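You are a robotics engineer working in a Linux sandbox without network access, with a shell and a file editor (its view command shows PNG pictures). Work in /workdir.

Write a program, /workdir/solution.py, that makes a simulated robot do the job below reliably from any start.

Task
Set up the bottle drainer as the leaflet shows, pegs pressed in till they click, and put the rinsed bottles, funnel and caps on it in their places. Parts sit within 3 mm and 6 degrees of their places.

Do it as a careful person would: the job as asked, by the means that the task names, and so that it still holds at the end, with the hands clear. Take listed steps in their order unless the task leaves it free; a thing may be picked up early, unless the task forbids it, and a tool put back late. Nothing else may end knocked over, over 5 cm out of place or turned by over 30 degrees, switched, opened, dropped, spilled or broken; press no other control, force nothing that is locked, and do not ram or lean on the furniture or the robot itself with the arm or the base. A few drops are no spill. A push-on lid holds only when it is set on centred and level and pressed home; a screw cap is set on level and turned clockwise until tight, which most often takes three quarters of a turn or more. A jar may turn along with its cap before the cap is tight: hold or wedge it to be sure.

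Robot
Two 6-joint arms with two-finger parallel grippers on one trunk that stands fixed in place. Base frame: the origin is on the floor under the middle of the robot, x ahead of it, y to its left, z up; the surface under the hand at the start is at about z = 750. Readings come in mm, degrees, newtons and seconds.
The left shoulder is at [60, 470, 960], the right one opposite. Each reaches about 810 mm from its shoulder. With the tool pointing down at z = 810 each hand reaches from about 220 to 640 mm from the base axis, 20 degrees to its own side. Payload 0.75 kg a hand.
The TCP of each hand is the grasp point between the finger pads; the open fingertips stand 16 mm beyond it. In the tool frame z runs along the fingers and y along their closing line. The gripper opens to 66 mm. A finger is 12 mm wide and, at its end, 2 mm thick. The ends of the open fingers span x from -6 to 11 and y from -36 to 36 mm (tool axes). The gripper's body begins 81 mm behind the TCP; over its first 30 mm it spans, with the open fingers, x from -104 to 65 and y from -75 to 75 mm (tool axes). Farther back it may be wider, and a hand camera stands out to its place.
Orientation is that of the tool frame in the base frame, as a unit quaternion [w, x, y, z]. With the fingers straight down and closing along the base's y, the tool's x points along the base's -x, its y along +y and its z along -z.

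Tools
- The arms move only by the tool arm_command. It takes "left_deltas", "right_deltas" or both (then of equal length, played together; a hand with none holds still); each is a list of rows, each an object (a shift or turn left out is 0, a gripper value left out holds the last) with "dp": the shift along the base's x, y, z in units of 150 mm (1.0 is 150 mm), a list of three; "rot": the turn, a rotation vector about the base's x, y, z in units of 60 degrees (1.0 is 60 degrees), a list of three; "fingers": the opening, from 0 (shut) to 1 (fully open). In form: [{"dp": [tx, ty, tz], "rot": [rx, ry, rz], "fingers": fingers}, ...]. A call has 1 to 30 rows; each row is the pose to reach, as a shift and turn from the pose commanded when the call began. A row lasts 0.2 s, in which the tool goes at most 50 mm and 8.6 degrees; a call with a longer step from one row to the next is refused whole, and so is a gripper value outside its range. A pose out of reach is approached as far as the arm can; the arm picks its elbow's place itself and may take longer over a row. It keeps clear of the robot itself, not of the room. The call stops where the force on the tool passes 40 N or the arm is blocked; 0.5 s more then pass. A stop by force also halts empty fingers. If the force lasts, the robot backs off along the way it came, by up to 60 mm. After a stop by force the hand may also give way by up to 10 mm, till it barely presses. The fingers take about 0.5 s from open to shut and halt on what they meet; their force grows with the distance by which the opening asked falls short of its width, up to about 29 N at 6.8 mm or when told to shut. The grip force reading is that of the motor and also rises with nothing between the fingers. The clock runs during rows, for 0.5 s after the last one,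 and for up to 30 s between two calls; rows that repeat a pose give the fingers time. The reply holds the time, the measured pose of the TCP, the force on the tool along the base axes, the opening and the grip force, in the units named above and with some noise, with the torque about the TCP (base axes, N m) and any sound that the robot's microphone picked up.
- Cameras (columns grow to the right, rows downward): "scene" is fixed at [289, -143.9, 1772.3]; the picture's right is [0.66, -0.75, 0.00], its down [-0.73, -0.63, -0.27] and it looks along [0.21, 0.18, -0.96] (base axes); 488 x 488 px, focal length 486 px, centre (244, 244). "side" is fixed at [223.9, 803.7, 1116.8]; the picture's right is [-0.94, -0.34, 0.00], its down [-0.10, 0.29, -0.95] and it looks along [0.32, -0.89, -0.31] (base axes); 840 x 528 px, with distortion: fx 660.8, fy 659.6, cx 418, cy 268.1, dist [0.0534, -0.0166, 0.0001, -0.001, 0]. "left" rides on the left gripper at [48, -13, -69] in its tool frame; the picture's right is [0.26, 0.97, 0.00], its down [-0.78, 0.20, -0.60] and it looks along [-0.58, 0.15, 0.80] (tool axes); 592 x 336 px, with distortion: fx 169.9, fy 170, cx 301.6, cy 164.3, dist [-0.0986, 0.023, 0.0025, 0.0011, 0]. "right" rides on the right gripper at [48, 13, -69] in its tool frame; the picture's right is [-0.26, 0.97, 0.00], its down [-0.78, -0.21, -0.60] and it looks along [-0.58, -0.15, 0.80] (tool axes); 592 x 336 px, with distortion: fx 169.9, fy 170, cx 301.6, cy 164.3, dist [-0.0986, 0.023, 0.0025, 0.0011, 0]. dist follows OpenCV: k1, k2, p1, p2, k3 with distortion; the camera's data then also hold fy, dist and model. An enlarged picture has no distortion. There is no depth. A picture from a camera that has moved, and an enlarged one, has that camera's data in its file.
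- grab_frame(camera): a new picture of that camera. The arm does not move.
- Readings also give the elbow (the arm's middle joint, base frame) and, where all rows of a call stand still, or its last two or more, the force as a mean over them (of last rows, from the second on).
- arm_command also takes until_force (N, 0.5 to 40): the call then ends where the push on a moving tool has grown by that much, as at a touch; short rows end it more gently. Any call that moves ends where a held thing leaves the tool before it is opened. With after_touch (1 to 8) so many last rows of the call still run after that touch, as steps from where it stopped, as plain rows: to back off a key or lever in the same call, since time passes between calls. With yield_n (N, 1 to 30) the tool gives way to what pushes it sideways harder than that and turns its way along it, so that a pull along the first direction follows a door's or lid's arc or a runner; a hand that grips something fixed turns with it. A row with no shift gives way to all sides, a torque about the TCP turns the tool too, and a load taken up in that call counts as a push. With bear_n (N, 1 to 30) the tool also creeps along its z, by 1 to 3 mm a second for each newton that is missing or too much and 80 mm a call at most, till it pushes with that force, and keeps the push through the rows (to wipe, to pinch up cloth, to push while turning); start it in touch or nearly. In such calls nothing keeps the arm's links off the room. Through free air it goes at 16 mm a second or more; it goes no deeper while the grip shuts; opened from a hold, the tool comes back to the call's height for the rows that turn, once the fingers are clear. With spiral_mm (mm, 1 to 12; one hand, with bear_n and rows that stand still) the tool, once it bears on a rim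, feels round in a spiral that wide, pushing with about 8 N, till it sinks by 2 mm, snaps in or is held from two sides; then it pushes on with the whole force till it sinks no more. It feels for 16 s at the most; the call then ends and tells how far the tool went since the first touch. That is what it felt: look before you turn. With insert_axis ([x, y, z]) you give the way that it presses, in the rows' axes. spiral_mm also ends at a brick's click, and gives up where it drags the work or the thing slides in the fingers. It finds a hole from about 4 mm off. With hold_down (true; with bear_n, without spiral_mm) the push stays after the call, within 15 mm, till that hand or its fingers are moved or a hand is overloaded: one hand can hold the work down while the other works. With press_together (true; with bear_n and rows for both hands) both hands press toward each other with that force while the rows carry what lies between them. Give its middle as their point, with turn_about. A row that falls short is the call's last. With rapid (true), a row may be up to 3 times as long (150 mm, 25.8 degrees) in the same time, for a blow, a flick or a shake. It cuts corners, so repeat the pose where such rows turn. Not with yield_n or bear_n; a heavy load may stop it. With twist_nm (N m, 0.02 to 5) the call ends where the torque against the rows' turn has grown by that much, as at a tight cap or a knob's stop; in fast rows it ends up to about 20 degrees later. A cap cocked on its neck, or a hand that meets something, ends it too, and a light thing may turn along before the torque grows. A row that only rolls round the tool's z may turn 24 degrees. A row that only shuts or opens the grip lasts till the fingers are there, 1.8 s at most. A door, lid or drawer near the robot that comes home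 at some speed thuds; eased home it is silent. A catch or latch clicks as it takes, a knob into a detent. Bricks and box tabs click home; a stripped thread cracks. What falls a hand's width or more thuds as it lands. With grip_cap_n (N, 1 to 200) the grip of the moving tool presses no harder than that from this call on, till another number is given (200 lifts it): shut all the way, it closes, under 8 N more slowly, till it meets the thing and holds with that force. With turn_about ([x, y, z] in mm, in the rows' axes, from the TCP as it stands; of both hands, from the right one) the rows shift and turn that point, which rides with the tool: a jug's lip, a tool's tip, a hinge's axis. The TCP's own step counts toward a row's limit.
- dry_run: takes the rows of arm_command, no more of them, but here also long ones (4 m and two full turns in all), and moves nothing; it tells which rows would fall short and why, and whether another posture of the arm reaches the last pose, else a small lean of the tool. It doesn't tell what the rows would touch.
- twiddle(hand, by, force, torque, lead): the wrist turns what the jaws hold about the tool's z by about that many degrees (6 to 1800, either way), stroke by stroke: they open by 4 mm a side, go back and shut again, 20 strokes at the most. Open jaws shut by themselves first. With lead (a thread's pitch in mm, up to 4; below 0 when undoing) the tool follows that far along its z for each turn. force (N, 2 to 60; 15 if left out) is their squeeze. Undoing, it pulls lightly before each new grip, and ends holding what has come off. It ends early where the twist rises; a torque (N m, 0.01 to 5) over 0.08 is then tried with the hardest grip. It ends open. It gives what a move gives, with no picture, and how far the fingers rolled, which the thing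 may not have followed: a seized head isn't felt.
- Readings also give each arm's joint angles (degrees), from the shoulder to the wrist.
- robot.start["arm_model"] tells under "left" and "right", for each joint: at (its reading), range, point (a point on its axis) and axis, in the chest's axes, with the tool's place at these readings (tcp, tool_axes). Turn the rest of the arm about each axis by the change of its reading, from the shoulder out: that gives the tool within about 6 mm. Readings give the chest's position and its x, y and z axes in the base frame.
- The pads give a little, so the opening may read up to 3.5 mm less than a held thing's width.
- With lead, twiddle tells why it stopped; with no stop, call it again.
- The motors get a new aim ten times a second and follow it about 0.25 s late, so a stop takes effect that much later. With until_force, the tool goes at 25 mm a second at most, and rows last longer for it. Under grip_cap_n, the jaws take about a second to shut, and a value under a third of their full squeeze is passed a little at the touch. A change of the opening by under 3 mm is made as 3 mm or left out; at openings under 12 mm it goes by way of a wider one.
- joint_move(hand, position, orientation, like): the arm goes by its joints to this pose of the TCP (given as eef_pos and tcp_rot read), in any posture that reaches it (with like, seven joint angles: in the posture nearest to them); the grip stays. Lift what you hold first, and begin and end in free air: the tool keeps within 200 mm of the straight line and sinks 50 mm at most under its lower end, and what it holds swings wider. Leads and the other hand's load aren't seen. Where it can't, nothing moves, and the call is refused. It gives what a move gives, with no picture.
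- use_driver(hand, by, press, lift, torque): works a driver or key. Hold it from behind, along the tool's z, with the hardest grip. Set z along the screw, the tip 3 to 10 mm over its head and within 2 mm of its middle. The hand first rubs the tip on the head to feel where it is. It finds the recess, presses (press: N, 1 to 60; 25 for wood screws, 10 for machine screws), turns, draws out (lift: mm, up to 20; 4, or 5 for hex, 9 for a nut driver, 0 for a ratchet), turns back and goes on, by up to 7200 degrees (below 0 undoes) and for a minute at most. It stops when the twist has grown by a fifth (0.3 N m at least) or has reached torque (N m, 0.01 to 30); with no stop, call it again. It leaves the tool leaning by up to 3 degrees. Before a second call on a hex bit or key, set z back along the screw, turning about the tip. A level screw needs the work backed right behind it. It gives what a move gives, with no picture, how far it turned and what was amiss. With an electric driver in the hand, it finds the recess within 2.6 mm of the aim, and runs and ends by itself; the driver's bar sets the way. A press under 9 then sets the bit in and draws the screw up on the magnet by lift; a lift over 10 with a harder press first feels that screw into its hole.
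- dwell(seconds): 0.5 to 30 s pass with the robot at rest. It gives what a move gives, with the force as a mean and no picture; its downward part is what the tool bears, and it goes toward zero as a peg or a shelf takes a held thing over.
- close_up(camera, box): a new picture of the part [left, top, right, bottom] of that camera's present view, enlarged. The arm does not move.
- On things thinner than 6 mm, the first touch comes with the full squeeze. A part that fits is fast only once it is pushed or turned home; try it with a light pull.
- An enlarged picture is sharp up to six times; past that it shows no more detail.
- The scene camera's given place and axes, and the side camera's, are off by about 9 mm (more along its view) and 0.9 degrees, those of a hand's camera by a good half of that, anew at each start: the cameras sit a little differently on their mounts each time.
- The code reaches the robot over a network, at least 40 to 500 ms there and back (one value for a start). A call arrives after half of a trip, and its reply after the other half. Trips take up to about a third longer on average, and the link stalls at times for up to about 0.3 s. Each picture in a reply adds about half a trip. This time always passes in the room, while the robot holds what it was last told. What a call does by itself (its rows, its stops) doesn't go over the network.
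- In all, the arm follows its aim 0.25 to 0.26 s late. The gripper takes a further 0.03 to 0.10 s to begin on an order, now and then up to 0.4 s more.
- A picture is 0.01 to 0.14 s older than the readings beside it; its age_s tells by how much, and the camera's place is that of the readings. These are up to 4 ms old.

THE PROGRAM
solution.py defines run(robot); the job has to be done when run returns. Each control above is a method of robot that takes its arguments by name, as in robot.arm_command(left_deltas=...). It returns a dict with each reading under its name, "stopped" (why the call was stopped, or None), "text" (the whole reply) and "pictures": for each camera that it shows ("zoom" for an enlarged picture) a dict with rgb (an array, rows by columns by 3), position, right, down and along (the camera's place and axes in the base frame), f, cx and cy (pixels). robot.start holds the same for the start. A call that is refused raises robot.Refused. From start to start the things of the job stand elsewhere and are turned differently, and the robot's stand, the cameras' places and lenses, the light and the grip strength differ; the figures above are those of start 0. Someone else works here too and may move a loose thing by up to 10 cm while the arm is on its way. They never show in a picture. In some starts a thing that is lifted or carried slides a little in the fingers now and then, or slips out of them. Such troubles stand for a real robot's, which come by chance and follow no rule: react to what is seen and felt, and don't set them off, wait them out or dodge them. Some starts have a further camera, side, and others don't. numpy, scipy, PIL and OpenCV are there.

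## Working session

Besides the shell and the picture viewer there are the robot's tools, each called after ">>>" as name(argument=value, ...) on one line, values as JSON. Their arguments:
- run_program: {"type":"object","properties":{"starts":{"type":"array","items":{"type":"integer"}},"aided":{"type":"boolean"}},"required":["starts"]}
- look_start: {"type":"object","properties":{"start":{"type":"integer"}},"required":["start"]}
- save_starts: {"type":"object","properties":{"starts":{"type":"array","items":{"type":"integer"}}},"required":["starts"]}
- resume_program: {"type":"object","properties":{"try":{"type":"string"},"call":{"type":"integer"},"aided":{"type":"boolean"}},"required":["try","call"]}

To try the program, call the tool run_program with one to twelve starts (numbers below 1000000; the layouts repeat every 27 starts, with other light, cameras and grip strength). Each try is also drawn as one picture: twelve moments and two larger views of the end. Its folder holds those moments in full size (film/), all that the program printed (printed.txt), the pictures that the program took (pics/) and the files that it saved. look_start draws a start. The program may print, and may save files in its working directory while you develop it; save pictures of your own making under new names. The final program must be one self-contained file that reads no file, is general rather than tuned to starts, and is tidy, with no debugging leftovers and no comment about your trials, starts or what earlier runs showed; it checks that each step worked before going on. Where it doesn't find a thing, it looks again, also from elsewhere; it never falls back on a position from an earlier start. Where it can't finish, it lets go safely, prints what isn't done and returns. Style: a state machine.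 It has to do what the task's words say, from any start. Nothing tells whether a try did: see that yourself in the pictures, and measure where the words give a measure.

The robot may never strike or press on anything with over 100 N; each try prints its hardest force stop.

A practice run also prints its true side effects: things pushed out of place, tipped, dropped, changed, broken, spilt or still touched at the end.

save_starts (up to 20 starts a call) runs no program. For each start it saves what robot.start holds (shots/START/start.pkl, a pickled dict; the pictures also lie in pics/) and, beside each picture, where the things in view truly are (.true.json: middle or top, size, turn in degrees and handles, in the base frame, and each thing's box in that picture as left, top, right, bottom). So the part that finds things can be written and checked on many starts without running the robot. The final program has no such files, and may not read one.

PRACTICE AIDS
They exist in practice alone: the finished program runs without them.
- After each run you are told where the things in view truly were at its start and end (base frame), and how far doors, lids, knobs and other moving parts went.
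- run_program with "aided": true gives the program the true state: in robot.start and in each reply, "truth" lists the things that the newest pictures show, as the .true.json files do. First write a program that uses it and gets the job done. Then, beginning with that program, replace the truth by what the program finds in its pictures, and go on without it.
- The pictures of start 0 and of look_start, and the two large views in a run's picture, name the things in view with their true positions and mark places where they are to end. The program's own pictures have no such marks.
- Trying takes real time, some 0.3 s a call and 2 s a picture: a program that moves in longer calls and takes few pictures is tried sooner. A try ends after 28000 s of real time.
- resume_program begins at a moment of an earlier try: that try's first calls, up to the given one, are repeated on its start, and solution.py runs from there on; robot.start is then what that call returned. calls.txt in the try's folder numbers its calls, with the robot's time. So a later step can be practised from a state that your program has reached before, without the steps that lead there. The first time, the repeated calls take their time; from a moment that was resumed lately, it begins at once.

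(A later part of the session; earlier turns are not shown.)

```bash
cd /workdir/src; cat e_plan.py
```

```text
# ---------------------------------------------------------------- planning

def clearances(solids, balls):
    """Each ball's distance from the nearest solid, up to 40 mm."""
    gaps = np.full(balls.shape[:-1], 40.0)
    flat, out = balls.reshape(-1, 4), gaps.reshape(-1)
    for solid in solids if len(flat) else ():
        size = np.abs(solid.pose[:3, :3]) @ solid.half + 40
        near = np.flatnonzero(np.abs(flat[:, Z] - solid.pose[Z, 3]) < size[Z] + flat[:, 3])
        near = near[(np.abs(flat[near, :2] - at(solid.pose)[:2]) < size[:2] + flat[near, 3:]).all(1)]
        out[near] = np.minimum(out[near], solid.distance(flat[near, :3]) - flat[near, 3])
    return gaps


def gap_between(balls, others):
    apart = cdist(balls.reshape(-1, 4)[:, :3], others[:, :3]) - others[:, 3]
    return (apart.min(-1).reshape(balls.shape[:-1]) - balls[..., 3]).min(-1)


def strain(q):
    """A cost of postures that are stretched or near a limit; infinite beyond one."""
    room = np.nan_to_num(np.minimum(q - LIMITS[:, 0], LIMITS[:, 1] - q), nan=-1)
    cost = (ramp(room, np.array([10, 12, 25, 15, 20, 12]), 0) ** 2 * [1, 1, 2, 1, 1, 1]).sum(-1)
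    return np.where((room > 0).all(-1), cost, np.inf)


def crowding(gaps, least, plenty):
    return np.where(gaps > least, 3 * ramp(gaps, plenty, least) ** 2, np.inf)


def rate(arm, ways, opening, solids):
    """The cost of each row of tool poses, from the arm's strain and the hand's room."""
    q = arm.joints(ways)
    cost = strain(q).max(-1) + np.nan_to_num(np.ptp(q, axis=-2).max(-1) / 60) ** 2
    good = np.isfinite(cost)
    if good.any():
        gaps = clearances(solids, arm.balls(q[good], opening, load=False)).min(-2)
        tips = np.flatnonzero(hand_balls(arm.side, opening)[:, Z] > -10)
        cost[good] += crowding(gaps[:, tips].min(-1), 0, 4) + crowding(np.delete(gaps, tips, -1).min(-1), 2, 14)
    return cost


def grips(shape):
    """Poses of the tool in a thing's frame, with the cost of carrying and of setting the thing so."""
    top, rolls = shape.top, [0, 180]
    if shape.kind == 'peg':
        ideal, setting = 45, np.r_[grid([38, 50], [35, 45, 52, 60, 68], [0], [4]), grid([44], [60, 68], [0], [12.5])]
        carrying = np.r_[grid([top - 14], [0, 25, 45, 65], rolls, [4]), grid([top - 24], [70, 90, 110], rolls, [12.5])]
    elif shape.kind == 'rail':
        ideal, setting, carrying = 25, grid([24], [0, 15, 25, 35, 45], rolls, [9]), np.zeros((0, 4))
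    elif shape.kind == 'cap':
        ideal, setting = 25, grid([12], [0, 15, 25, 35, 42, 48], rolls, [8])
        carrying = np.r_[grid([9], [60, 90], rolls, [6]), grid([5], [140, 160, 180], rolls, [12])]
    elif shape.kind == 'funnel':
        ideal, setting = 30, grid([48, 59], [10, 20, 30, 40, 50, 60, 75], rolls, [7])
        carrying = grid([56], [0, 90], rolls, [7])
    else:
        ideal, setting = 60, grid(top - np.array([14, 26, 45]), [35, 45, 55, 65, 75, 90], rolls, [5])
        carrying = np.r_[grid([36, 48], [70, 90, 110, 125], rolls, [5]), grid([top - 14], [110, 140, 180], rolls, [5])]
    height, tilt, roll, depth = np.r_[setting, carrying].T
    poses = shift(np.outer(height, [0, 0, 1])) @ aimed(0, tilt, roll) @ shift(np.outer(depth, [0, 0, -1]) - [1.5, 0, 0])
    body = hand_balls(1, shape.width + 6)
    gaps = clearances(shape.solids, carry_balls(poses, body[body[:, Z] < -50])).min(-1)
    to_carry = crowding(gaps, 2, 8) + (depth > 10) * 1.5
    to_set = np.where(np.arange(len(poses)) < len(setting), ((tilt - ideal) / 40) ** 2 + roll / 360, np.inf)
    fit = np.isfinite(to_carry)
    return poses[fit], to_carry[fit], to_set[fit]


def roomy(shape):
    """The opening with which the fingers go around a thing."""
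    return min(OPEN, shape.width + (10 if shape.kind == 'cap' else 16))


def loose(shape):
    """The opening with which the fingers let a thing go."""
    return shape.width + {'cap': 7, 'bottle': 14}.get(shape.kind, 10)


def hover_height(thing):
    """How far above its place a thing is clear of what it goes on or into."""
    if thing.shape.kind in ('bottle', 'funnel'):
        return thing.base.shape.top - thing.place[Z, 3] + 10
    return {'peg': 17.0, 'rail': 14.0, 'cap': 20.0}[thing.shape.kind]


STANDOFF, LIFT, HANDOVER_COST = 45.0, 30.0, 2.5
LINE_OF_SIGHT = np.array([-.15, 0, .989])      # of a hand's camera past the fingers, in the tool frame
SPOUT_DROPS = (2.0, 12.0, 24.0, 36.0, 48.0)
Move = namedtuple('Move', 'cost arm grip drop', defaults=(0.0,))     # grip: the tool's pose in the thing's frame


def cheapest(moves):
    return min(moves, key=lambda move: move.cost)


class Room:
    """Where things stand, and what the arms can do there."""

    def __init__(self, things):
        self.things, self.deck, self.centre, self.trays = things, None, None, []
        self.furniture = [block((100, 1100), (-900, 900), (600, TABLE)), block((-300, 165), (-700, 700), (600, 835))]

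    def pose(self, thing, deck=None):
        return thing.pose if thing.seat is None else (self.deck if deck is None else deck) @ thing.seat

    def move(self, correction):
        self.deck = correction @ self.deck
        for solids in (self.furniture, self.trays):
            solids[:] = [solid.placed(correction) for solid in solids]
        for thing in self.things:
            thing.pose = None if thing.pose is None else correction @ thing.pose

    def add_tray(self, shape, pose):
        x, y = shape.corners.max(0)[:2]
        self.trays += [solid.placed(level(pose, 0)) for solid in open_box(x, y, 4, TABLE, TRAY, TRAY_RIM)]

    def add_backdrop(self):
        """The leaflet and the basket, as near as they may stand behind the drainer."""
        self.centre = x, y = at(self.deck)[:2]
        board = block((0, 60), (-170, 340), (0, 290)).placed(shift(x + 118, y, TABLE) @ spin(Y, 22))
        self.furniture += [board, block((x + 80, x + 400), (y - 450, y - 165), (TABLE, TABLE + 85))]

    def fixtures(self):
        drainer = [solid.placed(self.deck) for solid in open_box(98, 128, 3, TABLE - DECK, 0, 5)]
        return self.furniture + self.trays + drainer

    def solids(self, *leaving_out):
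        return self.fixtures() + [solid.placed(self.pose(thing)) for thing in self.things
                                  if thing not in leaving_out and self.pose(thing) is not None
                                  for solid in thing.shape.solids]

    def floor(self, point):
        """The height of the table, tray or deck under a point."""
        heights = np.array([TABLE, TRAY, DECK])
        probes = np.c_[np.tile(point[:2], (3, 1)), heights - 1.5, np.zeros(3)]
        return heights[clearances(self.fixtures()[len(self.furniture):], probes) < 0].max(initial=TABLE)

    def allot(self, thing):
        """Gives a place the one of the like loose parts that stands most in the open."""
        alike = [other for other in self.things
                 if other.shape is thing.shape and other.colour == thing.colour and other.seat is None]
        found = [other for other in alike if other.pose is not None]
        if found:
            best = max(found, key=lambda other: other.pose[Y, 3] if thing.shape is CAP else other.slot or -999)
            for key in ('pose', 'slot'):
                vars(thing)[key], vars(best)[key] = vars(best)[key], vars(thing)[key]

    def takes(self, arm, thing, poses, where=None):
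        """For each grip, the best way to take a thing from where it is, or from elsewhere."""
        poses = thing.shape.turns @ poses[:, None]
        tools = (self.pose(thing) if where is None else where) @ poses
        ways = [tools @ shift(0, 0, -STANDOFF), tools @ shift(0, 0, -18), tools, shift(0, 0, LIFT) @ tools]
        cost = rate(arm, np.stack(ways, 2), roomy(thing.shape), self.solids(thing))
        return [Move(row.min(), arm, turned_grips[row.argmin()]) for turned_grips, row in zip(poses, cost)]

    def sets(self, arm, thing, poses):
        """For each grip, the best way to set a thing in its place."""
        poses, solids, moves = thing.shape.turns @ poses[:, None], self.solids(thing), []
        for drop in SPOUT_DROPS if thing.shape is FUNNEL else (0.0,):
            tools = shift(0, 0, drop) @ self.deck @ thing.place @ poses
            ways = [shift(0, 0, height) @ tools for height in np.linspace(0, hover_height(thing) - drop, 4)]
            cost = rate(arm, np.stack(ways + [tools @ shift(0, 0, -30)], 2), loose(thing.shape), solids) + drop / 12
            moves.append([Move(row.min(), arm, turned_grips[row.argmin()], drop)
                          for turned_grips, row in zip(poses, cost)])
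        return [cheapest(choices) for choices in zip(*moves)]

    def final_grips(self, arm, thing):
        """The grips with which an arm can set a thing, the best first."""
        poses, to_carry, to_set = grips(thing.shape)
        fit = np.isfinite(to_set)
        moves = [Move(move.cost + cost, arm, pose) for move, pose, cost
                 in zip(self.sets(arm, thing, poses[fit]), poses[fit], (to_carry + to_set)[fit])]
        return sorted((move for move in moves if np.isfinite(move.cost)), key=lambda move: move.cost)

    def fetching(self, arms, thing):
        """The best way to take a thing, and whether it has to change hands then."""
        poses, to_carry, _ = grips(thing.shape)
        finals = {arm: self.final_grips(arm, thing) for arm in arms}
        direct, passed = [Move(np.inf, None, None)], [Move(np.inf, None, None)]
        for arm, moves in finals.items():
            takes = self.takes(arm, thing, np.array([move.grip for move in moves])) if moves else []
            direct += [take._replace(cost=take.cost + move.cost) for take, move in zip(takes, moves)]
        for giver, taker in (arms, arms[::-1]):
            if finals[taker] and finals[taker][0].cost + HANDOVER_COST < cheapest(direct).cost:
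                takes = [take._replace(cost=take.cost + cost)
                         for take, cost in zip(self.takes(giver, thing, poses), to_carry)]
                for take in sorted(takes, key=lambda take: take.cost)[:24]:
                    if take.cost + finals[taker][0].cost + HANDOVER_COST < cheapest(direct + passed).cost:
                        second = (finals[taker] if thing.shape is FUNNEL
                                  else second_grips(thing.shape, take, finals[taker]))[0]
                        passed.append(take._replace(cost=take.cost + HANDOVER_COST + second.cost))
        best = cheapest(direct + passed)
        if not np.isfinite(best.cost):
            raise Trouble(f'no hand can bring the {thing.name} to its place')
        return best, best.cost < cheapest(direct).cost

    def relay(self, thing, first, seconds):
        """Where on the table, in front of the drainer, one hand leaves a thing for the other: the tool's pose."""
        choices = []
        for y in np.arange(-80, 81, 20):
            where = level(self.deck @ shift(-142, y, 0), TABLE)
            if clearances(self.solids(thing)[1:], carry_balls(where, thing.shape.balls)).min() > 10:
                leave = self.takes(first.arm, thing, first.grip[None], where)[0]
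                take = cheapest(self.takes(seconds[0].arm, thing, np.array([move.grip for move in seconds]), where))
                choices.append(Move(leave.cost + take.cost, first.arm, where @ leave.grip))
        if not choices or not np.isfinite(cheapest(choices).cost):
            raise Trouble(f'there is no spot to leave the {thing.name} for the other hand')
        return cheapest(choices).grip

    def meeting(self, thing, first, seconds):
        """Where in the air one hand gives a thing to the other: its pose, and the taker's move."""
        middle = shift(-thing.shape.middle)
        attitudes = twist(np.c_[np.zeros((2500, 3)), Rotation.random(2500, 1).as_rotvec(degrees=True)])
        points = grid([270, 340, 410], [-90, 0, 90], [1010, 1080])
        poses = (shift(points)[:, None] @ attitudes @ middle).reshape(-1, 4, 4)
        giving = first.arm.joints(poses @ first.grip)
        cost = strain(giving) + np.abs(giving - first.arm.q).max(-1) / 150 + (poses[:, Z, 3] - 1000) / 200
        poses, cost, solids = poses[np.isfinite(cost)], cost[np.isfinite(cost)], self.solids(thing)
        backs = shift(np.outer([0, STANDOFF, 2 * STANDOFF], [0, 0, -1]))
        for second in seconds:
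            ways = [move.arm.joints((poses @ move.grip)[:, None] @ backs) for move in (first, second)]
            total = cost + second.cost + sum(strain(q).max(-1) + np.ptp(q, axis=1).max(-1) / 50 for q in ways)
            for k in np.argsort(total)[:min(60, np.isfinite(total).sum())]:
                hands = [move.arm.balls(q[k], OPEN, load=False) for move, q in zip((first, second), ways)]
                hands.append(carry_balls(poses[k], thing.shape.balls))
                if (min(clearances(solids, balls).min() for balls in hands) > 35
                        and gap_between(hands[0][0, -9:], hands[1][0, -9:]) > 30):
                    return poses[k], second
        raise Trouble(f'the hands cannot meet to pass the {thing.name}')


def second_grips(shape, first, moves):
    """The ways in which a second hand can grip what the first one holds, the best first."""
    backs = shift(np.outer([0, 20, STANDOFF], [0, 0, -1]))
    holding = carry_balls(first.grip, hand_balls(first.arm.side, shape.width))
    leaving = carry_balls(first.grip @ backs, hand_balls(first.arm.side, loose(shape))).reshape(-1, 4)
    found = []
    for move in moves[:12]:
        poses = shape.turns @ move.grip
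        coming = carry_balls(poses[:, None] @ backs, hand_balls(move.arm.side, roomy(shape)))
        gripping = carry_balls(poses, hand_balls(move.arm.side, shape.width))
        gaps = np.minimum(gap_between(coming, holding).min(-1), gap_between(gripping, leaving))
        found += [Move(move.cost + cost, move.arm, pose) for pose, cost in zip(poses, crowding(gaps, 2, 12))]
    return sorted(found, key=lambda move: move.cost)


def route(room, arm, goal, opening=None):
    """Waypoints to some joint angles, and the room to spare on them; the shoulder lifts the arm as needed."""
    solids, others = room.solids(arm.held), arm.partner.balls()
    lifts = grid([0, 4, 8, 13, 19, 27], [0, 4, 8, 13, 19, 27])
    best = None
    for lift in lifts[np.argsort(lifts.sum(1) + lifts.max(1) / 2)]:
        corners = [arm.q, arm.q - lift[0] * np.eye(6)[1], goal - lift[1] * np.eye(6)[1], goal]
        q = np.concatenate([np.linspace(a, b, 2 + int(np.abs(b - a).max() / 2)) for a, b in zip(corners, corners[1:])])
        balls = arm.balls(q, max(arm.opening, opening or 0))
        gaps = clearances(solids, balls).min(-1)
        gaps[::3] = np.minimum(gaps[::3], gap_between(balls[::3, ::3], others[::3]) - 10)
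        gone = np.r_[0, np.cumsum(norm(np.diff(at(arm.tool(q)), axis=0)))]
        needed = np.minimum(25, np.minimum(gaps[0] - 3 + .2 * gone, gaps[-1] - 3 + .2 * (gone[-1] - gone)))
        spare = (gaps - needed).min()
        if best is None or spare > best[0]:
            best = spare, [corners[k + 1] for k in (0, 1) if lift[k] for _ in range(2)]
        if spare >= 0:
            break
    return best[::-1]


def lookouts(room, arm, target, distances, lowest):
    """Postures in which a hand's camera sees a point past the fingers, and the lines of sight."""
    attitudes = aimed(*grid(np.arange(-180, 180, 20), np.arange(0, 91, 15), np.arange(-180, 180, 30)).T)
    sight = attitudes[:, :3, :3] @ LINE_OF_SIGHT
    steep = -sight[:, Z] > np.sin(np.radians(lowest))
    attitudes, sight = attitudes[steep], sight[steep]
    eyes = np.concatenate([shift(target - far * sight) @ attitudes for far in distances])
    q, sight = arm.joints(eyes @ shift(-at(arm.mount))), np.tile(sight, (len(distances), 1))
    good = strain(q) < 1.2
    good[good] = clearances(room.solids(), arm.balls(q[good], OPEN)[:, ::2]).min(-1) > 38
    return q[good], sight[good]


def in_sight(arm, q, points):
    """For each posture, the share of some points that a hand's camera has in its picture, clear of the fingers."""
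    local = carry(inv(arm.camera(q)), points)
    fingers = carry_balls(inv(arm.mount), hand_balls(arm.side, OPEN))
    fingers = fingers[fingers[:, Z] > 25]
    far = norm(fingers[:, :3])
    cosines = local / norm(local)[..., None] @ (fingers[:, :3] / far[:, None]).T
    hidden = (cosines > np.cos(np.arcsin(fingers[:, 3] / far) + .03)).any(-1)
    return ((np.abs(local[..., :2]) < local[..., Z:] * [1.4, .88]).all(-1) & ~hidden).mean(-1)


def outposts(room, worker, ways, points):
    """Postures, the best first, from which the idle hand sees the points that go with each of a worker's poses."""
    watcher, postures, every = worker.partner, worker.joints(ways), points.reshape(-1, 3)
    target = (at(room.deck) + 2 * every.mean(0)) / 3
    q, sight = lookouts(room, watcher, target, (300, 370, 440), 24)
    toward = target - at(watcher.camera())
    if 250 < norm(toward) < 480:
        q, sight = np.r_[[watcher.q], q], np.r_[[toward / norm(toward)], sight]
    own, far = every.mean(0) - at(worker.camera(postures[0])), np.abs(q - watcher.q).max(1)
    corners = carry(room.deck, grid([-98, 0, 98], [-128, 0, 128], [0]))
    cost = (strain(q) + 2.5 * (sight @ own / norm(own)) ** 2 + 6 * (sight[:, Z] + .6) ** 2
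            + norm(at(watcher.camera(q)) - target) / 200 + np.minimum(far, 8 + far / 10) / 10
            - 8 * in_sight(watcher, q, every) - 3 * in_sight(watcher, q, corners))
    q, cost = q[np.argsort(cost)[:600]], np.sort(cost)[:600]
    hands, lenses, solids = worker.balls(postures, load=False)[:, ::2], at(watcher.camera(q)), room.solids()
    for hand, marks in zip(hands, points):
        lines = marks[:, None] + np.linspace(.08, .6, 14)[:, None] * (lenses[:, None] - marks)[:, :, None]
        lines = np.concatenate([lines, np.zeros(lines.shape[:-1] + (1,))], -1)
        blocked = np.minimum(clearances(solids, lines).min(-1), gap_between(lines, hand)) < 3
        cost += 5 * blocked.mean(1) / len(ways)
    q = q[np.argsort(cost)[:200]]
    return q[gap_between(watcher.balls(q, OPEN)[:, ::2], np.r_[hands.reshape(-1, 4), worker.balls()]) > 45]


def telling_postures(arm, q, deck, count):
    """Those among some postures whose pictures of the deck tell most about an arm's errors."""
    loose_errors = ARM_FREEDOM * np.r_[np.ones(12), 10, 10, 1]
    seen = np.array([inv(arm.camera(q, arm.errors + step)) @ deck for step in .01 * np.diag(loose_errors)])
    slopes = np.moveaxis(untwist(inv(inv(arm.camera(q)) @ deck) @ seen), 0, -1) / .01
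    news = np.einsum('nia,nib,i->nab', slopes, slopes, np.array([.4, .4, .6, .15, .15, .08]) ** -2.)
    known, chosen, last = np.eye(15), [], arm.q
    for _ in range(count):
        gain = np.linalg.slogdet(known + news)[1] - np.abs(q - last).max(1) / 150
        known, last = known + news[gain.argmax()], q[gain.argmax()]
        chosen.append(last)
    ordered = [arm.q]
    while chosen:
        ordered.append(chosen.pop(int(np.argmin([np.abs(p - ordered[-1]).max() for p in chosen]))))
    return ordered[1:]


def fit_errors(arms, sightings, deck):
    """Fits the arms' errors and the deck's pose to the deck as their cameras saw it."""
    def unpack(values):
        errors = dict(zip(arms, values[3:].reshape(-1, 15) * ARM_FREEDOM))
        return errors, deck @ twist([20 * values[0], 20 * values[1], 0, 0, 0, 2 * values[2]])

    def misses(values):
        errors, pose = unpack(values)
        return np.concatenate([values] + [weight @ untwist(inv(arm.camera(q, errors[arm]) @ seen) @ pose)
                                          for arm, q, seen, weight in sightings])
    start = np.concatenate([np.zeros(3)] + [arm.errors / ARM_FREEDOM for arm in arms])
    result = least_squares(misses, start, loss='soft_l1', f_scale=2, max_nfev=25, xtol=1e-4)
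    errors, pose = unpack(result.x)
    for arm in arms:
        arm.errors = errors[arm]
    return pose, np.abs(result.fun[len(start):].reshape(-1, 6)).max(1)
```

```bash
cd /workdir/src; cat f_eyes.py
```

```text
# ---------------------------------------------------------------- looking

RESTING = [8, 8, .8, .4, .4, 5]         # how far a guess may be off: along and about x, y and z
LEANING = [8, 8, 5, 6, 6, 6]
IN_HAND = [4, .8, 4, 1.5, 5, 3]
SEATED = [3, 3, 2, 3, 3, 5]
ARMS_APART = (3, .7)                    # by how much the two arms may disagree
FLAT, ASKEW = [3, 3, .5, .03, .03, 1], [3, 3, 1.5, .3, .3, 1]       # the deck, in the scene's and a hand's camera
REGIONS = {'left': ((-260, 160), (90, 480)), 'middle': ((-260, 160), (-200, 200)), 'right': ((-270, 140), (-480, -90))}


def attitudes(shape, fallen=False):
    """The ways in which a thing rests on a plane: as it was laid out, or as it may lie after a fall."""
    if not fallen:
        rests = [spin(Y, -90) if shape.kind == 'bottle' else np.eye(4)]
    elif shape.kind == 'bottle':
        rests = [spin(Y, -90), spin(X, 180), spin(X, 90)]
    else:
        rests = [spin(Y, tilt) for tilt in {'peg': [92], 'funnel': [0, 108], 'cap': [0, 90], 'rail': [0]}[shape.kind]]
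    poses = []
    for rest in rests:
        rest = shift(0, 0, -carry_balls(rest, shape.balls).dot([0, 0, 1, -1]).min()) @ rest
        upright = shape.round and abs(rest[Z, Z]) > .99
        poses.append(spin(Z, np.arange(1 if upright else 30) * 12.0) @ rest)
    return np.concatenate(poses)


class Eyes:
    """Takes pictures and finds things in them."""

    def __init__(self, robot, arms, room):
        self.robot, self.arms, self.room = robot, {arm.name: arm for arm in arms}, room
        self.scene = camera_pose(robot.start['pictures']['scene'])
        self.white = {camera: np.array([212., 212., 192.]) for camera in ('scene', 'left', 'right')}

    def look(self, camera, points, whole=False):
        """A view of some points, enlarged as far as they allow; the arms are masked out."""
        pose = self.scene if camera == 'scene' else self.arms[camera].camera()
        first = self.robot.start['pictures'][camera]
        size, local = np.array(first['rgb'].shape[1::-1]), carry(inv(pose), points)
        local[:, Z] = np.maximum(local[:, Z], np.abs(local[:, :2]).max(1) / 2)
        pixels = cv2.projectPoints(local, np.zeros(3), np.zeros(3), lens(first), first.get('dist'))[0][:, 0]
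        low, high = np.clip(pixels.min(0) - 8, 0, size), np.clip(pixels.max(0) + 8, 0, size)
        half = size * max(((high - low) / size).max(), 1 / 6) / 2
        if whole or half[X] > .42 * size[X]:
            picture = self.robot.grab_frame(camera=camera)['pictures'][camera]
        else:
            middle = np.clip((low + high) / 2, half + .01, size - half - .01)
            picture = self.robot.close_up(camera=camera, box=[*middle - half, *middle + half])['pictures']['zoom']
        view = View(picture, pose, self.white[camera])
        view.camera = camera
        for arm in self.arms.values():
            balls = arm.balls(load=False) + [0, 0, 0, 1.5 if arm.name == camera else 4]
            view.hide_balls(balls[view.project(balls[:, :3])[1] < local[:, Z].max()])
        return view

    def without_clutter(self, view, thing=None, point=None, deck=None):
        """The view with the other things masked out, or those that may stand in front of a point."""
        cover = np.zeros_like(view.hidden)
        for other in self.room.things:
            pose = self.room.pose(other, deck)
            if pose is not None and (thing is None or other not in (thing, thing.base)):
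                middle = carry(pose, [other.shape.middle])[0]
                if point is None or norm(middle - at(view.pose)) < norm(point - at(view.pose)):
                    cover |= view.silhouette(other.shape, pose)
        return view.masked(cover, 5)

    def fit(self, views, thing, guess, spread, reach=6.0, play=(.01, .01), deck=None):
        """Fits a thing; where a hand holds it, spread is along that tool's axes."""
        middle, about, squeeze = carry(guess, [thing.shape.middle])[0], None, np.eye(4)
        for arm in self.arms.values():
            if arm.held is thing:
                about, squeeze = arm.tool(), arm.squeeze(thing.shape, guess)
        views = [self.without_clutter(view, thing, middle, deck) for view in views]
        return Fit(views, thing.shape, thing.colour, guess, spread, about, reach, play, squeeze)

    def fit_deck(self, view, guess, spread, reach):
        return Fit([self.without_clutter(view, deck=guess)], DRAINER, 'white', guess, spread, guess, reach)

    def search_deck(self, view, middle, half, turns, spread):
        """Finds the drainer in a view from a rough idea of where it is."""
        hits = spot(view, DRAINER, 'white', shift(0, 0, DECK) @ spin(Z, turns), middle, half)
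        if not any(thing.seat is not None for thing in self.room.things):
            self.white[view.camera] = whiteness(view, hits[0][1])
            view.rgb = (view.raw / self.white[view.camera]).astype(np.float32)
        return max((self.fit_deck(view, pose, spread, 12) for _, pose in hits[:3]), key=lambda fit: fit.support)

    def find_drainer(self):
        """Whether the scene camera finds the drainer; its first sight also levels that camera."""
        room, first = self.room, self.room.deck is None
        view = self.look('scene', grid([240, 740], [-340, 250], [TABLE]))
        free = np.array([1, 1, first, first, first, 1]) + .03
        turns = np.arange(-24, 25, 4) + (0 if first else yaw(room.deck))
        fit = self.search_deck(view, (480, -50), (190, 200), turns, free * [15, 15, 12, 1, 1, 4])
        fit = self.fit_deck(self.look('scene', around(DRAINER, fit.pose, 15)), fit.pose, free * [5, 5, 9, 1, 1, 2], 4)
        if fit.support < .7 or fit.seen < 80:
            return False
        room.deck = level(fit.pose, DECK)
        if first:
            self.scene = room.deck @ inv(fit.pose) @ self.scene
            room.add_backdrop()
        return True

    def region(self, name):
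        """A scene view of a part of the table, with its middle and half size."""
        limits = np.array(REGIONS[name], float) + self.room.centre[:, None]
        view = self.look('scene', grid(*limits, [TABLE, TABLE + 60]))
        return view, limits.mean(1), np.ptp(limits, axis=1) / 2 - 20

    def find_tray(self, region, shape, colour):
        view, middle, half = region
        hits = spot(view, shape, colour, shift(0, 0, TRAY_RIM) @ spin(Z, np.arange(-12, 13, 3)), middle, half)
        fits = [Fit([view], shape, colour, pose, [8, 8, 2, .4, .4, 6], reach=5) for _, pose in hits[:3]]
        pose = max(fits, key=lambda fit: fit.support).pose
        self.room.add_tray(shape, pose)
        return pose

    def search(self, region, thing, fallen):
        """The best fit of a thing in a region, among the spots where nothing known lies."""
        view, middle, half = region
        shape, free, fits = thing.shape, self.without_clutter(view), []
        hits = spot(free, shape, thing.colour, shift(0, 0, TRAY) @ attitudes(shape, fallen), middle, half, 3)
        for score, pose in hits[:12 if fallen else 6]:
            centre = carry(pose, [shape.middle])
            seen = view.back(view.project(centre)[0], centre[0, Z] + self.room.floor(centre[0]) - TRAY)
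            if score > .15:
                fits.append(self.fit([view], thing, shift((seen - centre)[0]) @ pose, RESTING, reach=5))
        return max((fit for fit in fits if fit.seen > 40), key=lambda fit: fit.support, default=None)

    def find_parts(self):
        """Finds the trays and whatever is neither in its place nor in a hand."""
        room, regions = self.room, {name: self.region(name) for name in ('left', 'right')}
        room.trays = []
        self.find_tray(regions['left'], BOTTLE_TRAY, 'black')
        holder = level(self.find_tray(regions['right'], PARTS_TRAY, 'blue'), HOLDER_TOP) @ shift(69, 0, 0)
        holder = level(Fit([regions['right'][0]], HOLDER, 'black', holder, RESTING).pose, HOLDER_TOP)
        room.trays += [solid.placed(holder) for solid in HOLDER.solids]
        held = [arm.held for arm in self.arms.values()]
        loose_things = [thing for thing in room.things if thing.seat is None and thing not in held]
        for thing in loose_things:
            thing.pose = None if thing.slot is None else holder @ shift(0, thing.slot, 0)
        for fallen, enough in ((False, .7), (True, .7), (True, .5)):
            for thing in loose_things:
                if thing.pose is None and (fallen or thing.shape.kind != 'peg'):
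                    if fallen and 'middle' not in regions:
                        regions['middle'] = self.region('middle')
                    names = regions if fallen else ['right' if thing.shape in (CAP, RAIL) else 'left']
                    fits = [fit for fit in (self.search(regions[name], thing, fallen) for name in names) if fit]
                    best = max(fits, key=lambda fit: fit.support, default=None)
                    thing.pose = best.pose if best and best.support > enough else None

    def onto_deck(self, views, shape, pose):
        """Those views that show the deck beside a thing, shifted so that they agree on where it is."""
        room, agreed = self.room, []
        for view in views:
            doubt = FLAT if view.camera == 'scene' else ASKEW
            fit = self.fit_deck(view.masked(view.silhouette(shape, pose), 15), room.deck, doubt, 6)
            if fit.seen > 60 and fit.support > .75:
                room.deck = room.deck if agreed else level(fit.pose, DECK)
                view.pose = room.deck @ inv(fit.pose) @ view.pose
                agreed.append(view)
        if not agreed:
            raise Trouble('the drainer is not where it was')
        return agreed

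    def compare(self, arm, thing, guess, spread):
        """Fits a thing near the deck with three cameras, and finds by how much the arm is out there."""
        room = self.room
        arm.bias = shift(at(guess) - at(inv(arm.bias) @ guess))
        points = np.r_[around(DRAINER, room.deck, 0), around(thing.shape, guess, 5)]
        own = self.look(arm.name, points, whole=True)
        others = [self.look(camera, points) for camera in ('scene', arm.partner.name)]
        others = self.onto_deck(others, thing.shape, inv(arm.bias) @ guess)
        fit = self.fit_deck(own.masked(own.silhouette(thing.shape, guess), 15), arm.bias @ room.deck,
                            [2, 2, 1.5, .25, .25, .3], 3)
        sure = fit.support > .65 and fit.seen > 40
        bias = fit.pose @ inv(room.deck) if sure else arm.bias
        for view in others:
            view.pose = bias @ view.pose
        play = (.5, .15) if sure and fit.seen > 80 else ARMS_APART
        fit = self.fit([own] + others, thing, guess, spread, play=play, deck=bias @ room.deck)
        if fit.support > .5:
            arm.bias = fit.pose @ inv(fit.far) @ bias
        return fit
```

```bash
cd /workdir/src; cat g_job.py
```

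```text
# ---------------------------------------------------------------- the job

DOWN = np.array([0, 0, -12.0])
MOST_TRIES, MOST_TROUBLES = 8, 40
GENTLY = 14                             # N, the grip on soft things
WELL_SET, TOLERANCE = (2.2, 4), (3, 6)  # mm and degrees


class Job:
    """The state machine. Each state is a method that returns the next one."""

    def __init__(self, robot):
        self.arms = self.right, self.left = Arm(robot, 'right'), Arm(robot, 'left')
        self.right.partner, self.left.partner = self.left, self.right
        self.room = Room(leaflet())
        self.eyes = Eyes(robot, self.arms, self.room)
        self.thing = self.move = None
        self.calibrated = False
        self.troubles = self.reviews = 0

    # ---- what the states have in common

    def parking(self, arm):
        return arm.joints(shift(250, 590 * arm.side, 1090) @ aimed(0, 0))

    def way_to(self, arm, q, opening=None, ahead=()):
        """Waypoints to a posture; an idle hand makes room for it and for the postures ahead."""
        other = arm.partner
        if not np.isfinite(q).all():
            raise Trouble(f'the {arm.name} arm cannot reach there')
        path, spare = route(self.room, arm, q, opening)
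        near = min(gap_between(arm.balls(posture), other.balls()) for posture in (q, *ahead))
        if (spare < 0 or near < 30) and not other.held and np.abs(other.q - self.parking(other)).max() > 5:
            other.follow(route(self.room, other, self.parking(other))[0] + [self.parking(other)])
            path, spare = route(self.room, arm, q, opening)
        if spare < -20:
            raise Trouble(f'there is no free way for the {arm.name} arm')
        arm.trim, arm.bias = np.zeros(6), np.eye(4)
        return path

    def travel(self, arm, q, opening=None):
        if np.abs(q - arm.q).max() > 4:
            arm.follow(self.way_to(arm, q, opening) + [q], opening)

    def approach(self, arm, tool, goal, opening=None):
        """Travels to a pose and comes to rest there, ready to go on toward a goal."""
        path = self.way_to(arm, arm.joints(tool), opening, arm.joints(between(tool, goal, 2)))
        onward = at(goal) - at(tool)
        arm.settle(tool, 15 * onward / norm(onward), rounds=1, path=path, opening=opening)

    def station(self, worker, ways, points):
        """Puts the idle hand's camera where it sees some points from the side, clear of the working hand."""
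        watcher = worker.partner
        for q in outposts(self.room, worker, ways, points)[:8]:
            if np.abs(q - watcher.q).max() < 4:
                return
            path, spare = route(self.room, watcher, q, OPEN)
            if spare >= 0:
                return watcher.follow(path + [q] * 3, OPEN)
        watcher.follow(route(self.room, watcher, self.parking(watcher))[0] + [self.parking(watcher)])

    def grasp(self, move, guess, giver=None):
        """Looks at the thing from close by and closes the fingers on it."""
        arm, thing, eyes = move.arm, self.thing, self.eyes
        tool = guess @ move.grip
        self.approach(arm, tool @ shift(0, 0, -STANDOFF * (2 if giver else 1)), tool, roomy(thing.shape))
        if giver:
            arm.steer(giver.load() @ move.grip @ shift(0, 0, -STANDOFF), 10)
            views = [eyes.look(hand.name, around(thing.shape, giver.load(), 12)) for hand in (giver, arm)]
            fit = eyes.fit(views, thing, giver.load(), IN_HAND, 8, ARMS_APART)
        else:
            views = [eyes.look(arm.name, around(thing.shape, guess, 12))]
            fit = eyes.fit(views, thing, guess, RESTING)
            fit = fit if fit.support > .6 else eyes.fit(views, thing, guess, LEANING, 9)
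        if fit.support < .5:
            raise Trouble(f'the {thing.name} is not where it was')
        tool = fit.far @ move.grip
        arm.steer(tool @ shift(0, 0, -30))
        arm.steer(tool)
        self.close_on(arm, fit.far, move.grip)

    def close_on(self, arm, pose, grip):
        """Closes the fingers, which brings the thing to the middle between them."""
        thing = self.thing
        arm.close(GENTLY if thing.shape.soft else 200)
        if not arm.holds(thing.shape):
            raise Trouble(f'the fingers did not close on the {thing.name}')
        arm.held, arm.grip = thing, inv(arm.tool()) @ pose
        arm.grip[Y, 3] -= at(arm.grip @ shift(0, 0, at(grip @ shift(1.5, 0, 6))[Z]))[Y]

    def release(self, arm, distance=STANDOFF):
        arm.open(loose(arm.held.shape), rows=2)
        arm.held = None
        arm.glide(-distance * arm.tool()[:3, Z])

    def place(self):
        """The pose that the thing is to have, as the working arm meets it."""
        return self.move.arm.bias @ self.room.deck @ self.thing.place

    def over_place(self, height):
        """The tool's pose with the held thing at some height over its place."""
        grip, turns = inv(self.move.arm.grip), self.thing.shape.turns
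        turn = turns[np.argmin(norm(untwist(turns @ grip @ inv(self.move.grip))[:, 3:]))]
        return shift(0, 0, height) @ self.place() @ turn @ grip

    def offset(self, mark=0.0):
        """Where a point on the held thing's axis is, from where it belongs."""
        return at(inv(self.place() @ shift(0, 0, mark)) @ self.move.arm.load() @ shift(0, 0, mark))

    def measure(self):
        """Finds where the deck is and how the thing sits in the fingers; tells by how much it has slid."""
        arm, thing = self.move.arm, self.thing
        if not arm.holds(thing.shape):
            raise Trouble(f'the {thing.name} has left the fingers')
        fit = self.eyes.compare(arm, thing, arm.load(), IN_HAND)
        if fit.support < .5:
            raise Trouble(f'the {thing.name} is not to be made out in the fingers')
        slide = norm(carry(fit.pose, thing.shape.corners) - carry(arm.load(), thing.shape.corners)).max()
        arm.grip = inv(arm.tool()) @ fit.pose
        return slide

    def centre(self, height, mark, within):
        """Brings a point on the held thing's axis over its place, till the pictures confirm it."""
        arm = self.move.arm
        for leeway in (1, 1, 1.3, 1.6, 2):
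            miss = change(arm.tool(), self.over_place(height))
            if norm(miss[:3]) > 3.5 or norm(miss[3:]) > 1.2:
                arm.steer(self.over_place(height), 4)
            arm.creep(self.over_place(height), at(arm.grip @ shift(0, 0, mark)), .6 * within)
            if self.measure() < 2.5 * leeway and norm(self.offset(mark)[:2]) < within * leeway:
                return
        raise Trouble(f'the {self.thing.name} does not come to rest over its place')

    # ---- the states

    def start(self):
        for arm in self.arms:
            arm.rest_at(arm.q - [0, 12, 0, 0, 0, 0])
            arm.follow([self.parking(arm) - [0, 12, 0, 0, 0, 0], self.parking(arm)], OPEN)
        return self.survey

    def survey(self):
        """Finds the drainer, the trays and the parts in the scene camera's pictures."""
        if self.room.deck is not None:
            for arm in self.arms:
                self.travel(arm, self.parking(arm))
        if not self.eyes.find_drainer():
            raise Trouble('the drainer is not to be seen')
        self.eyes.find_parts()
        return self.choose if self.calibrated else self.calibrate

    def calibrate(self):
        """Each hand's camera looks at the deck from several postures, which shows its arm's errors."""
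        eyes, room, sightings, deck = self.eyes, self.room, [], self.room.deck
        for arm in self.arms:
            q, _ = lookouts(room, arm, at(deck), (230, 290, 360), 42)
            count = 0
            for posture in telling_postures(arm, q, deck, 6):
                arm.follow(self.way_to(arm, posture) + [posture] * 3, OPEN)
                doubt = 18 if count > 1 else 45
                view = eyes.look(arm.name, around(DRAINER, deck, doubt))
                fit = eyes.search_deck(view, at(deck), (doubt + 10,) * 2, yaw(deck) + np.arange(-8, 9, 4),
                                       [20, 20, 15, 4, 4, 5])
                if fit.support > .6:
                    doubts = inv(fit.information[:6, :6]) + np.diag([.3, .3, .3, .05, .05, .05]) ** 2
                    sightings.append((arm, arm.q, inv(view.pose) @ fit.pose, np.linalg.cholesky(inv(doubts)).T))
                    deck, misses = fit_errors(self.arms, sightings, deck)
                    count += 1
            if count < 4 or (misses > 4).sum() > 1:
                raise Trouble(f'the {arm.name} camera did not see the drainer well')
            if arm is self.right:
                self.travel(arm, self.parking(arm))
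        correction = deck @ inv(room.deck)
        eyes.scene = correction @ eyes.scene
        room.move(correction)
        self.calibrated = True
        return self.draw_near if room.deck[X, 3] > 550 else self.choose

    def draw_near(self):
        """Pulls a drainer that stands at the end of the arms' reach a little nearer, by its front wall."""
        arm, room = self.right, self.room
        tilts, rolls = grid([15, 22, 30, 38, 45], [0, 180]).T
        tools = shift(np.outer(8.5 * np.sin(np.radians(tilts)) - 5.5, [0, 0, 1])) @ aimed(90, tilts, rolls)
        tools = room.deck @ shift(-93, 0, 0) @ tools @ shift(-1.5, 0, -16)
        tool = tools[np.argmin(strain(arm.joints(shift(0, 0, LIFT) @ tools)) + tilts / 100)]
        self.approach(arm, shift(0, 0, LIFT) @ tool, tool, 26)
        arm.settle(shift(0, 0, LIFT) @ tool, DOWN)
        arm.steer(tool)
        arm.close()
        arm.glide(-44 * room.deck[:3, X], pace=4)
        arm.ease()
        arm.open(26)
        arm.glide([0, 0, LIFT])
        return self.survey

    def choose(self):
        """Goes on with the first part of the leaflet that is not in its place."""
        for arm in self.arms:
            if arm.held:
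                self.thing, self.move = arm.held, Move(0, arm, inv(arm.grip))
                return self.align if arm.held.tries < MOST_TRIES else self.put_back
        due = [thing for thing in self.room.things if not thing.done and thing.tries < MOST_TRIES
               and (thing.base is None or thing.base.done)]
        self.thing = due[0] if due else None
        if self.thing is None:
            return self.review
        if self.thing.seat is None:
            self.room.allot(self.thing)
        return self.fetch

    def fetch(self):
        thing, room = self.thing, self.room
        if room.pose(thing) is None:
            raise Trouble(f'the {thing.name} is not to be seen')
        self.move, passing = room.fetching(self.arms, thing)
        arm, lift = self.move.arm, LIFT if thing.seat is None else hover_height(thing) + 8
        self.grasp(self.move, room.pose(thing))
        thing.home, thing.pose, thing.seat, thing.slot = arm.load(), None, None, None
        arm.glide([0, 0, lift])
        if not passing:
            return self.align
        return self.relay if thing.shape is FUNNEL else self.hand_over

    def hand_over(self):
        """One hand gives the thing to the other in the air."""
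        thing, giver = self.thing, self.move.arm
        first = Move(0, giver, inv(giver.grip))
        finals = self.room.final_grips(giver.partner, thing)
        pose, second = self.room.meeting(thing, first, second_grips(thing.shape, first, finals)[:6] if finals else [])
        q = giver.joints(pose @ first.grip)
        giver.follow(self.way_to(giver, q) + [q] * 3)
        self.grasp(second, giver.load(), giver)
        self.move = second
        self.release(giver, 2 * STANDOFF)
        return self.align

    def relay(self):
        """One hand leaves the thing on the table for the other."""
        arm = self.move.arm
        self.put_down(self.room.relay(self.thing, Move(0, arm, inv(arm.grip)),
                                      self.room.final_grips(arm.partner, self.thing)))
        return self.fetch

    def put_down(self, tool):
        arm = self.move.arm
        self.approach(arm, shift(0, 0, LIFT) @ tool, tool)
        arm.settle(shift(0, 0, LIFT) @ tool, DOWN)
        arm.steer(tool)
        self.thing.pose = arm.load()
        self.release(arm)

    def put_back(self):
        """Returns a thing that cannot be set to where it came from."""
        arm, thing = self.move.arm, self.thing
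        move = self.room.takes(arm, thing, inv(arm.grip)[None], thing.home)[0]
        self.put_down(thing.home @ move.grip)
        return self.choose

    def align(self):
        """Brings the held thing to rest straight over its place."""
        arm, thing, room = self.move.arm, self.thing, self.room
        self.move, hover = room.sets(arm, thing, inv(arm.grip)[None])[0], hover_height(thing)
        if not np.isfinite(self.move.cost):
            return self.relay if thing.shape is FUNNEL else self.hand_over
        ways = np.array([self.over_place(height) for height in (hover + 12, hover / 2, self.move.drop)])
        self.approach(arm, ways[0], ways[-1])
        self.station(arm, ways, carry(ways @ arm.grip, np.outer(np.linspace(0, thing.shape.top, 4), [0, 0, 1])))
        self.measure()
        fits_in = thing.shape.kind in ('peg', 'rail')
        self.centre(hover, thing.shape.corners[:, Z].min(), 1.0 if fits_in else 2.0)
        return {'peg': self.press, 'rail': self.lay}.get(thing.shape.kind, self.lower)

    def press(self):
        """Presses a peg home, till it is heard to snap in."""
        arm, thing = self.move.arm, self.thing
        arm.sounds, point = '', at(self.place())
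        aims = arm.commands(arm.line(arm.tool(), self.over_place(4), 3))
        arm.push(np.r_[aims, aims[[-1] * 3]], point, [0] * len(aims) + [2, 3, 3])
        entered = self.offset()[Z] < 9.5
        for forces in ([6, 8, 10, 12, 12], [14, 16, 16], [18, 20, 22, 22]) if entered else ():
            if 'snap' not in arm.sounds:
                arm.push(aims[-1], point, forces)
        arm.ease()
        if 'snap' not in arm.sounds:
            raise Trouble(f'the {thing.name} did not snap in')
        thing.seat, thing.done = thing.place, True
        self.release(arm)
        return self.choose

    def lay(self):
        """Lets the rail down into its trough, and wiggles it in where it catches on the edge."""
        arm, thing, point = self.move.arm, self.thing, at(self.place())
        aims = arm.commands(arm.line(arm.tool(), self.over_place(0), 3))
        arm.push(np.r_[aims, aims[[-1] * 3]], point, [0] * len(aims) + [1, 2, 2])
        phase = np.linspace(0, 2 * np.pi, 17)[1:, None]
        wiggle = np.sin(phase * [2, 0, 1, 0, 0, 3]) * [.6, 0, .7, 0, 0, .9]
        for size in (.7, 1.2):
            if self.offset()[Z] > 1.5:
                arm.push(aims[-1] + size * wiggle, point, [2] * len(wiggle))
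        seated = self.offset()[Z] < 1.5
        arm.ease()
        if not seated:
            raise Trouble(f'the {thing.name} did not go down into its trough')
        return self.let_go

    def lower(self):
        """Brings a bottle, the funnel or a cap down over its peg or stud."""
        arm, thing = self.move.arm, self.thing
        hover, end = hover_height(thing), self.move.drop
        for height in (hover - 24, end + 40, end + 12) if thing.shape is not CAP else ():
            if end < height < self.offset()[Z] - 2:
                arm.steer(self.over_place(height))
                if thing.shape.kind == 'bottle' and height == hover - 24:
                    self.measure()
                if self.offset()[Z] > height + 7 or norm(self.offset()[:2]) > 7:
                    raise Trouble(f'the {thing.name} did not go down over its peg')
        return self.set_down

    def set_down(self):
        """The last millimetres: nothing guides a bottle or a cap, so it is centred by sight."""
        arm, thing, end = self.move.arm, self.thing, self.move.drop
        if thing.shape is not FUNNEL:
            self.centre(3, thing.shape.top, 1.0)
        if self.offset()[Z] > end + 4:
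            arm.steer(self.over_place(end + 1.5))
        if self.offset()[Z] > end + 7:
            raise Trouble(f'the {thing.name} did not go down into its place')
        return self.let_go

    def let_go(self):
        arm, thing = self.move.arm, self.thing
        thing.seat = thing.place @ level(inv(self.place()) @ arm.load(), 0)
        self.release(arm)
        return self.check

    def check(self):
        """Looks at how the thing sits, now that it is let go."""
        arm, thing, room = self.move.arm, self.thing, self.room
        fit = self.eyes.compare(arm, thing, arm.bias @ room.pose(thing), SEATED)
        if fit.support < .4:
            thing.seat = None
            raise Trouble(f'the {thing.name} is not in its place')
        thing.seat = inv(arm.bias @ room.deck) @ fit.pose
        thing.done = all(np.less(thing.miss(), WELL_SET if thing.shape.soft and thing.tries < 3 else TOLERANCE))
        thing.tries += not thing.done
        near = thing.shape.soft and thing.miss()[0] < 14 and thing.tries < MOST_TRIES
        return self.adjust if near and not thing.done else self.choose

    def adjust(self):
        """Takes a bottle or cap that sits askew once more, without lifting it off its peg or stud."""
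        arm, thing = self.move.arm, self.thing
        pose, grip = arm.bias @ self.room.pose(thing), inv(arm.grip)
        arm.steer(pose @ grip @ shift(0, 0, -28))
        arm.steer(pose @ grip)
        self.close_on(arm, pose, grip)
        thing.seat = None
        arm.glide([0, 0, 6], 3)
        self.measure()
        return self.set_down

    def review(self):
        return self.finish

    def recover(self):
        """After a step that failed: frees the hands, then looks anew."""
        self.troubles += 1
        if self.thing:
            self.thing.tries += 1
        for arm in self.arms:
            if arm.held and (not arm.holds(arm.held.shape) or arm.held is self.move.arm.held and arm is not self.move.arm):
                arm.held = None
            if not arm.held and arm.opening < OPEN - 3:
                arm.open(min(OPEN, arm.opening + 16))
                arm.glide(-STANDOFF * arm.tool()[:3, Z])
        if self.troubles >= MOST_TROUBLES:
            return self.finish
        for arm in self.arms:
            if arm.held:
                self.thing, self.move = arm.held, Move(0, arm, inv(arm.grip))
                found, offset = self.eyes.find_drainer(), self.offset()
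                if norm(offset[:2]) < 60 and offset[Z] < hover_height(self.thing) + 10:
                    arm.glide([0, 0, hover_height(self.thing) + 15 - offset[Z]])
                return self.choose if found else self.survey
        if self.room.deck is not None:
            self.eyes.find_drainer()
        return self.survey

    def finish(self):
        for arm in self.arms:
            self.travel(arm, self.parking(arm))
        undone = [thing.name for thing in self.room.things if not thing.done]
        print('Not done: ' + ', '.join(undone) if undone else 'The drainer is set up and loaded.')


def run(robot):
    job = Job(robot)
    state = job.start
    while state:
        try:
            state = state()
        except (Trouble, robot.Refused) as trouble:
            print(f'{state.__name__}: {trouble}')
            state = job.recover if job.troubles < MOST_TROUBLES + 3 else None
```

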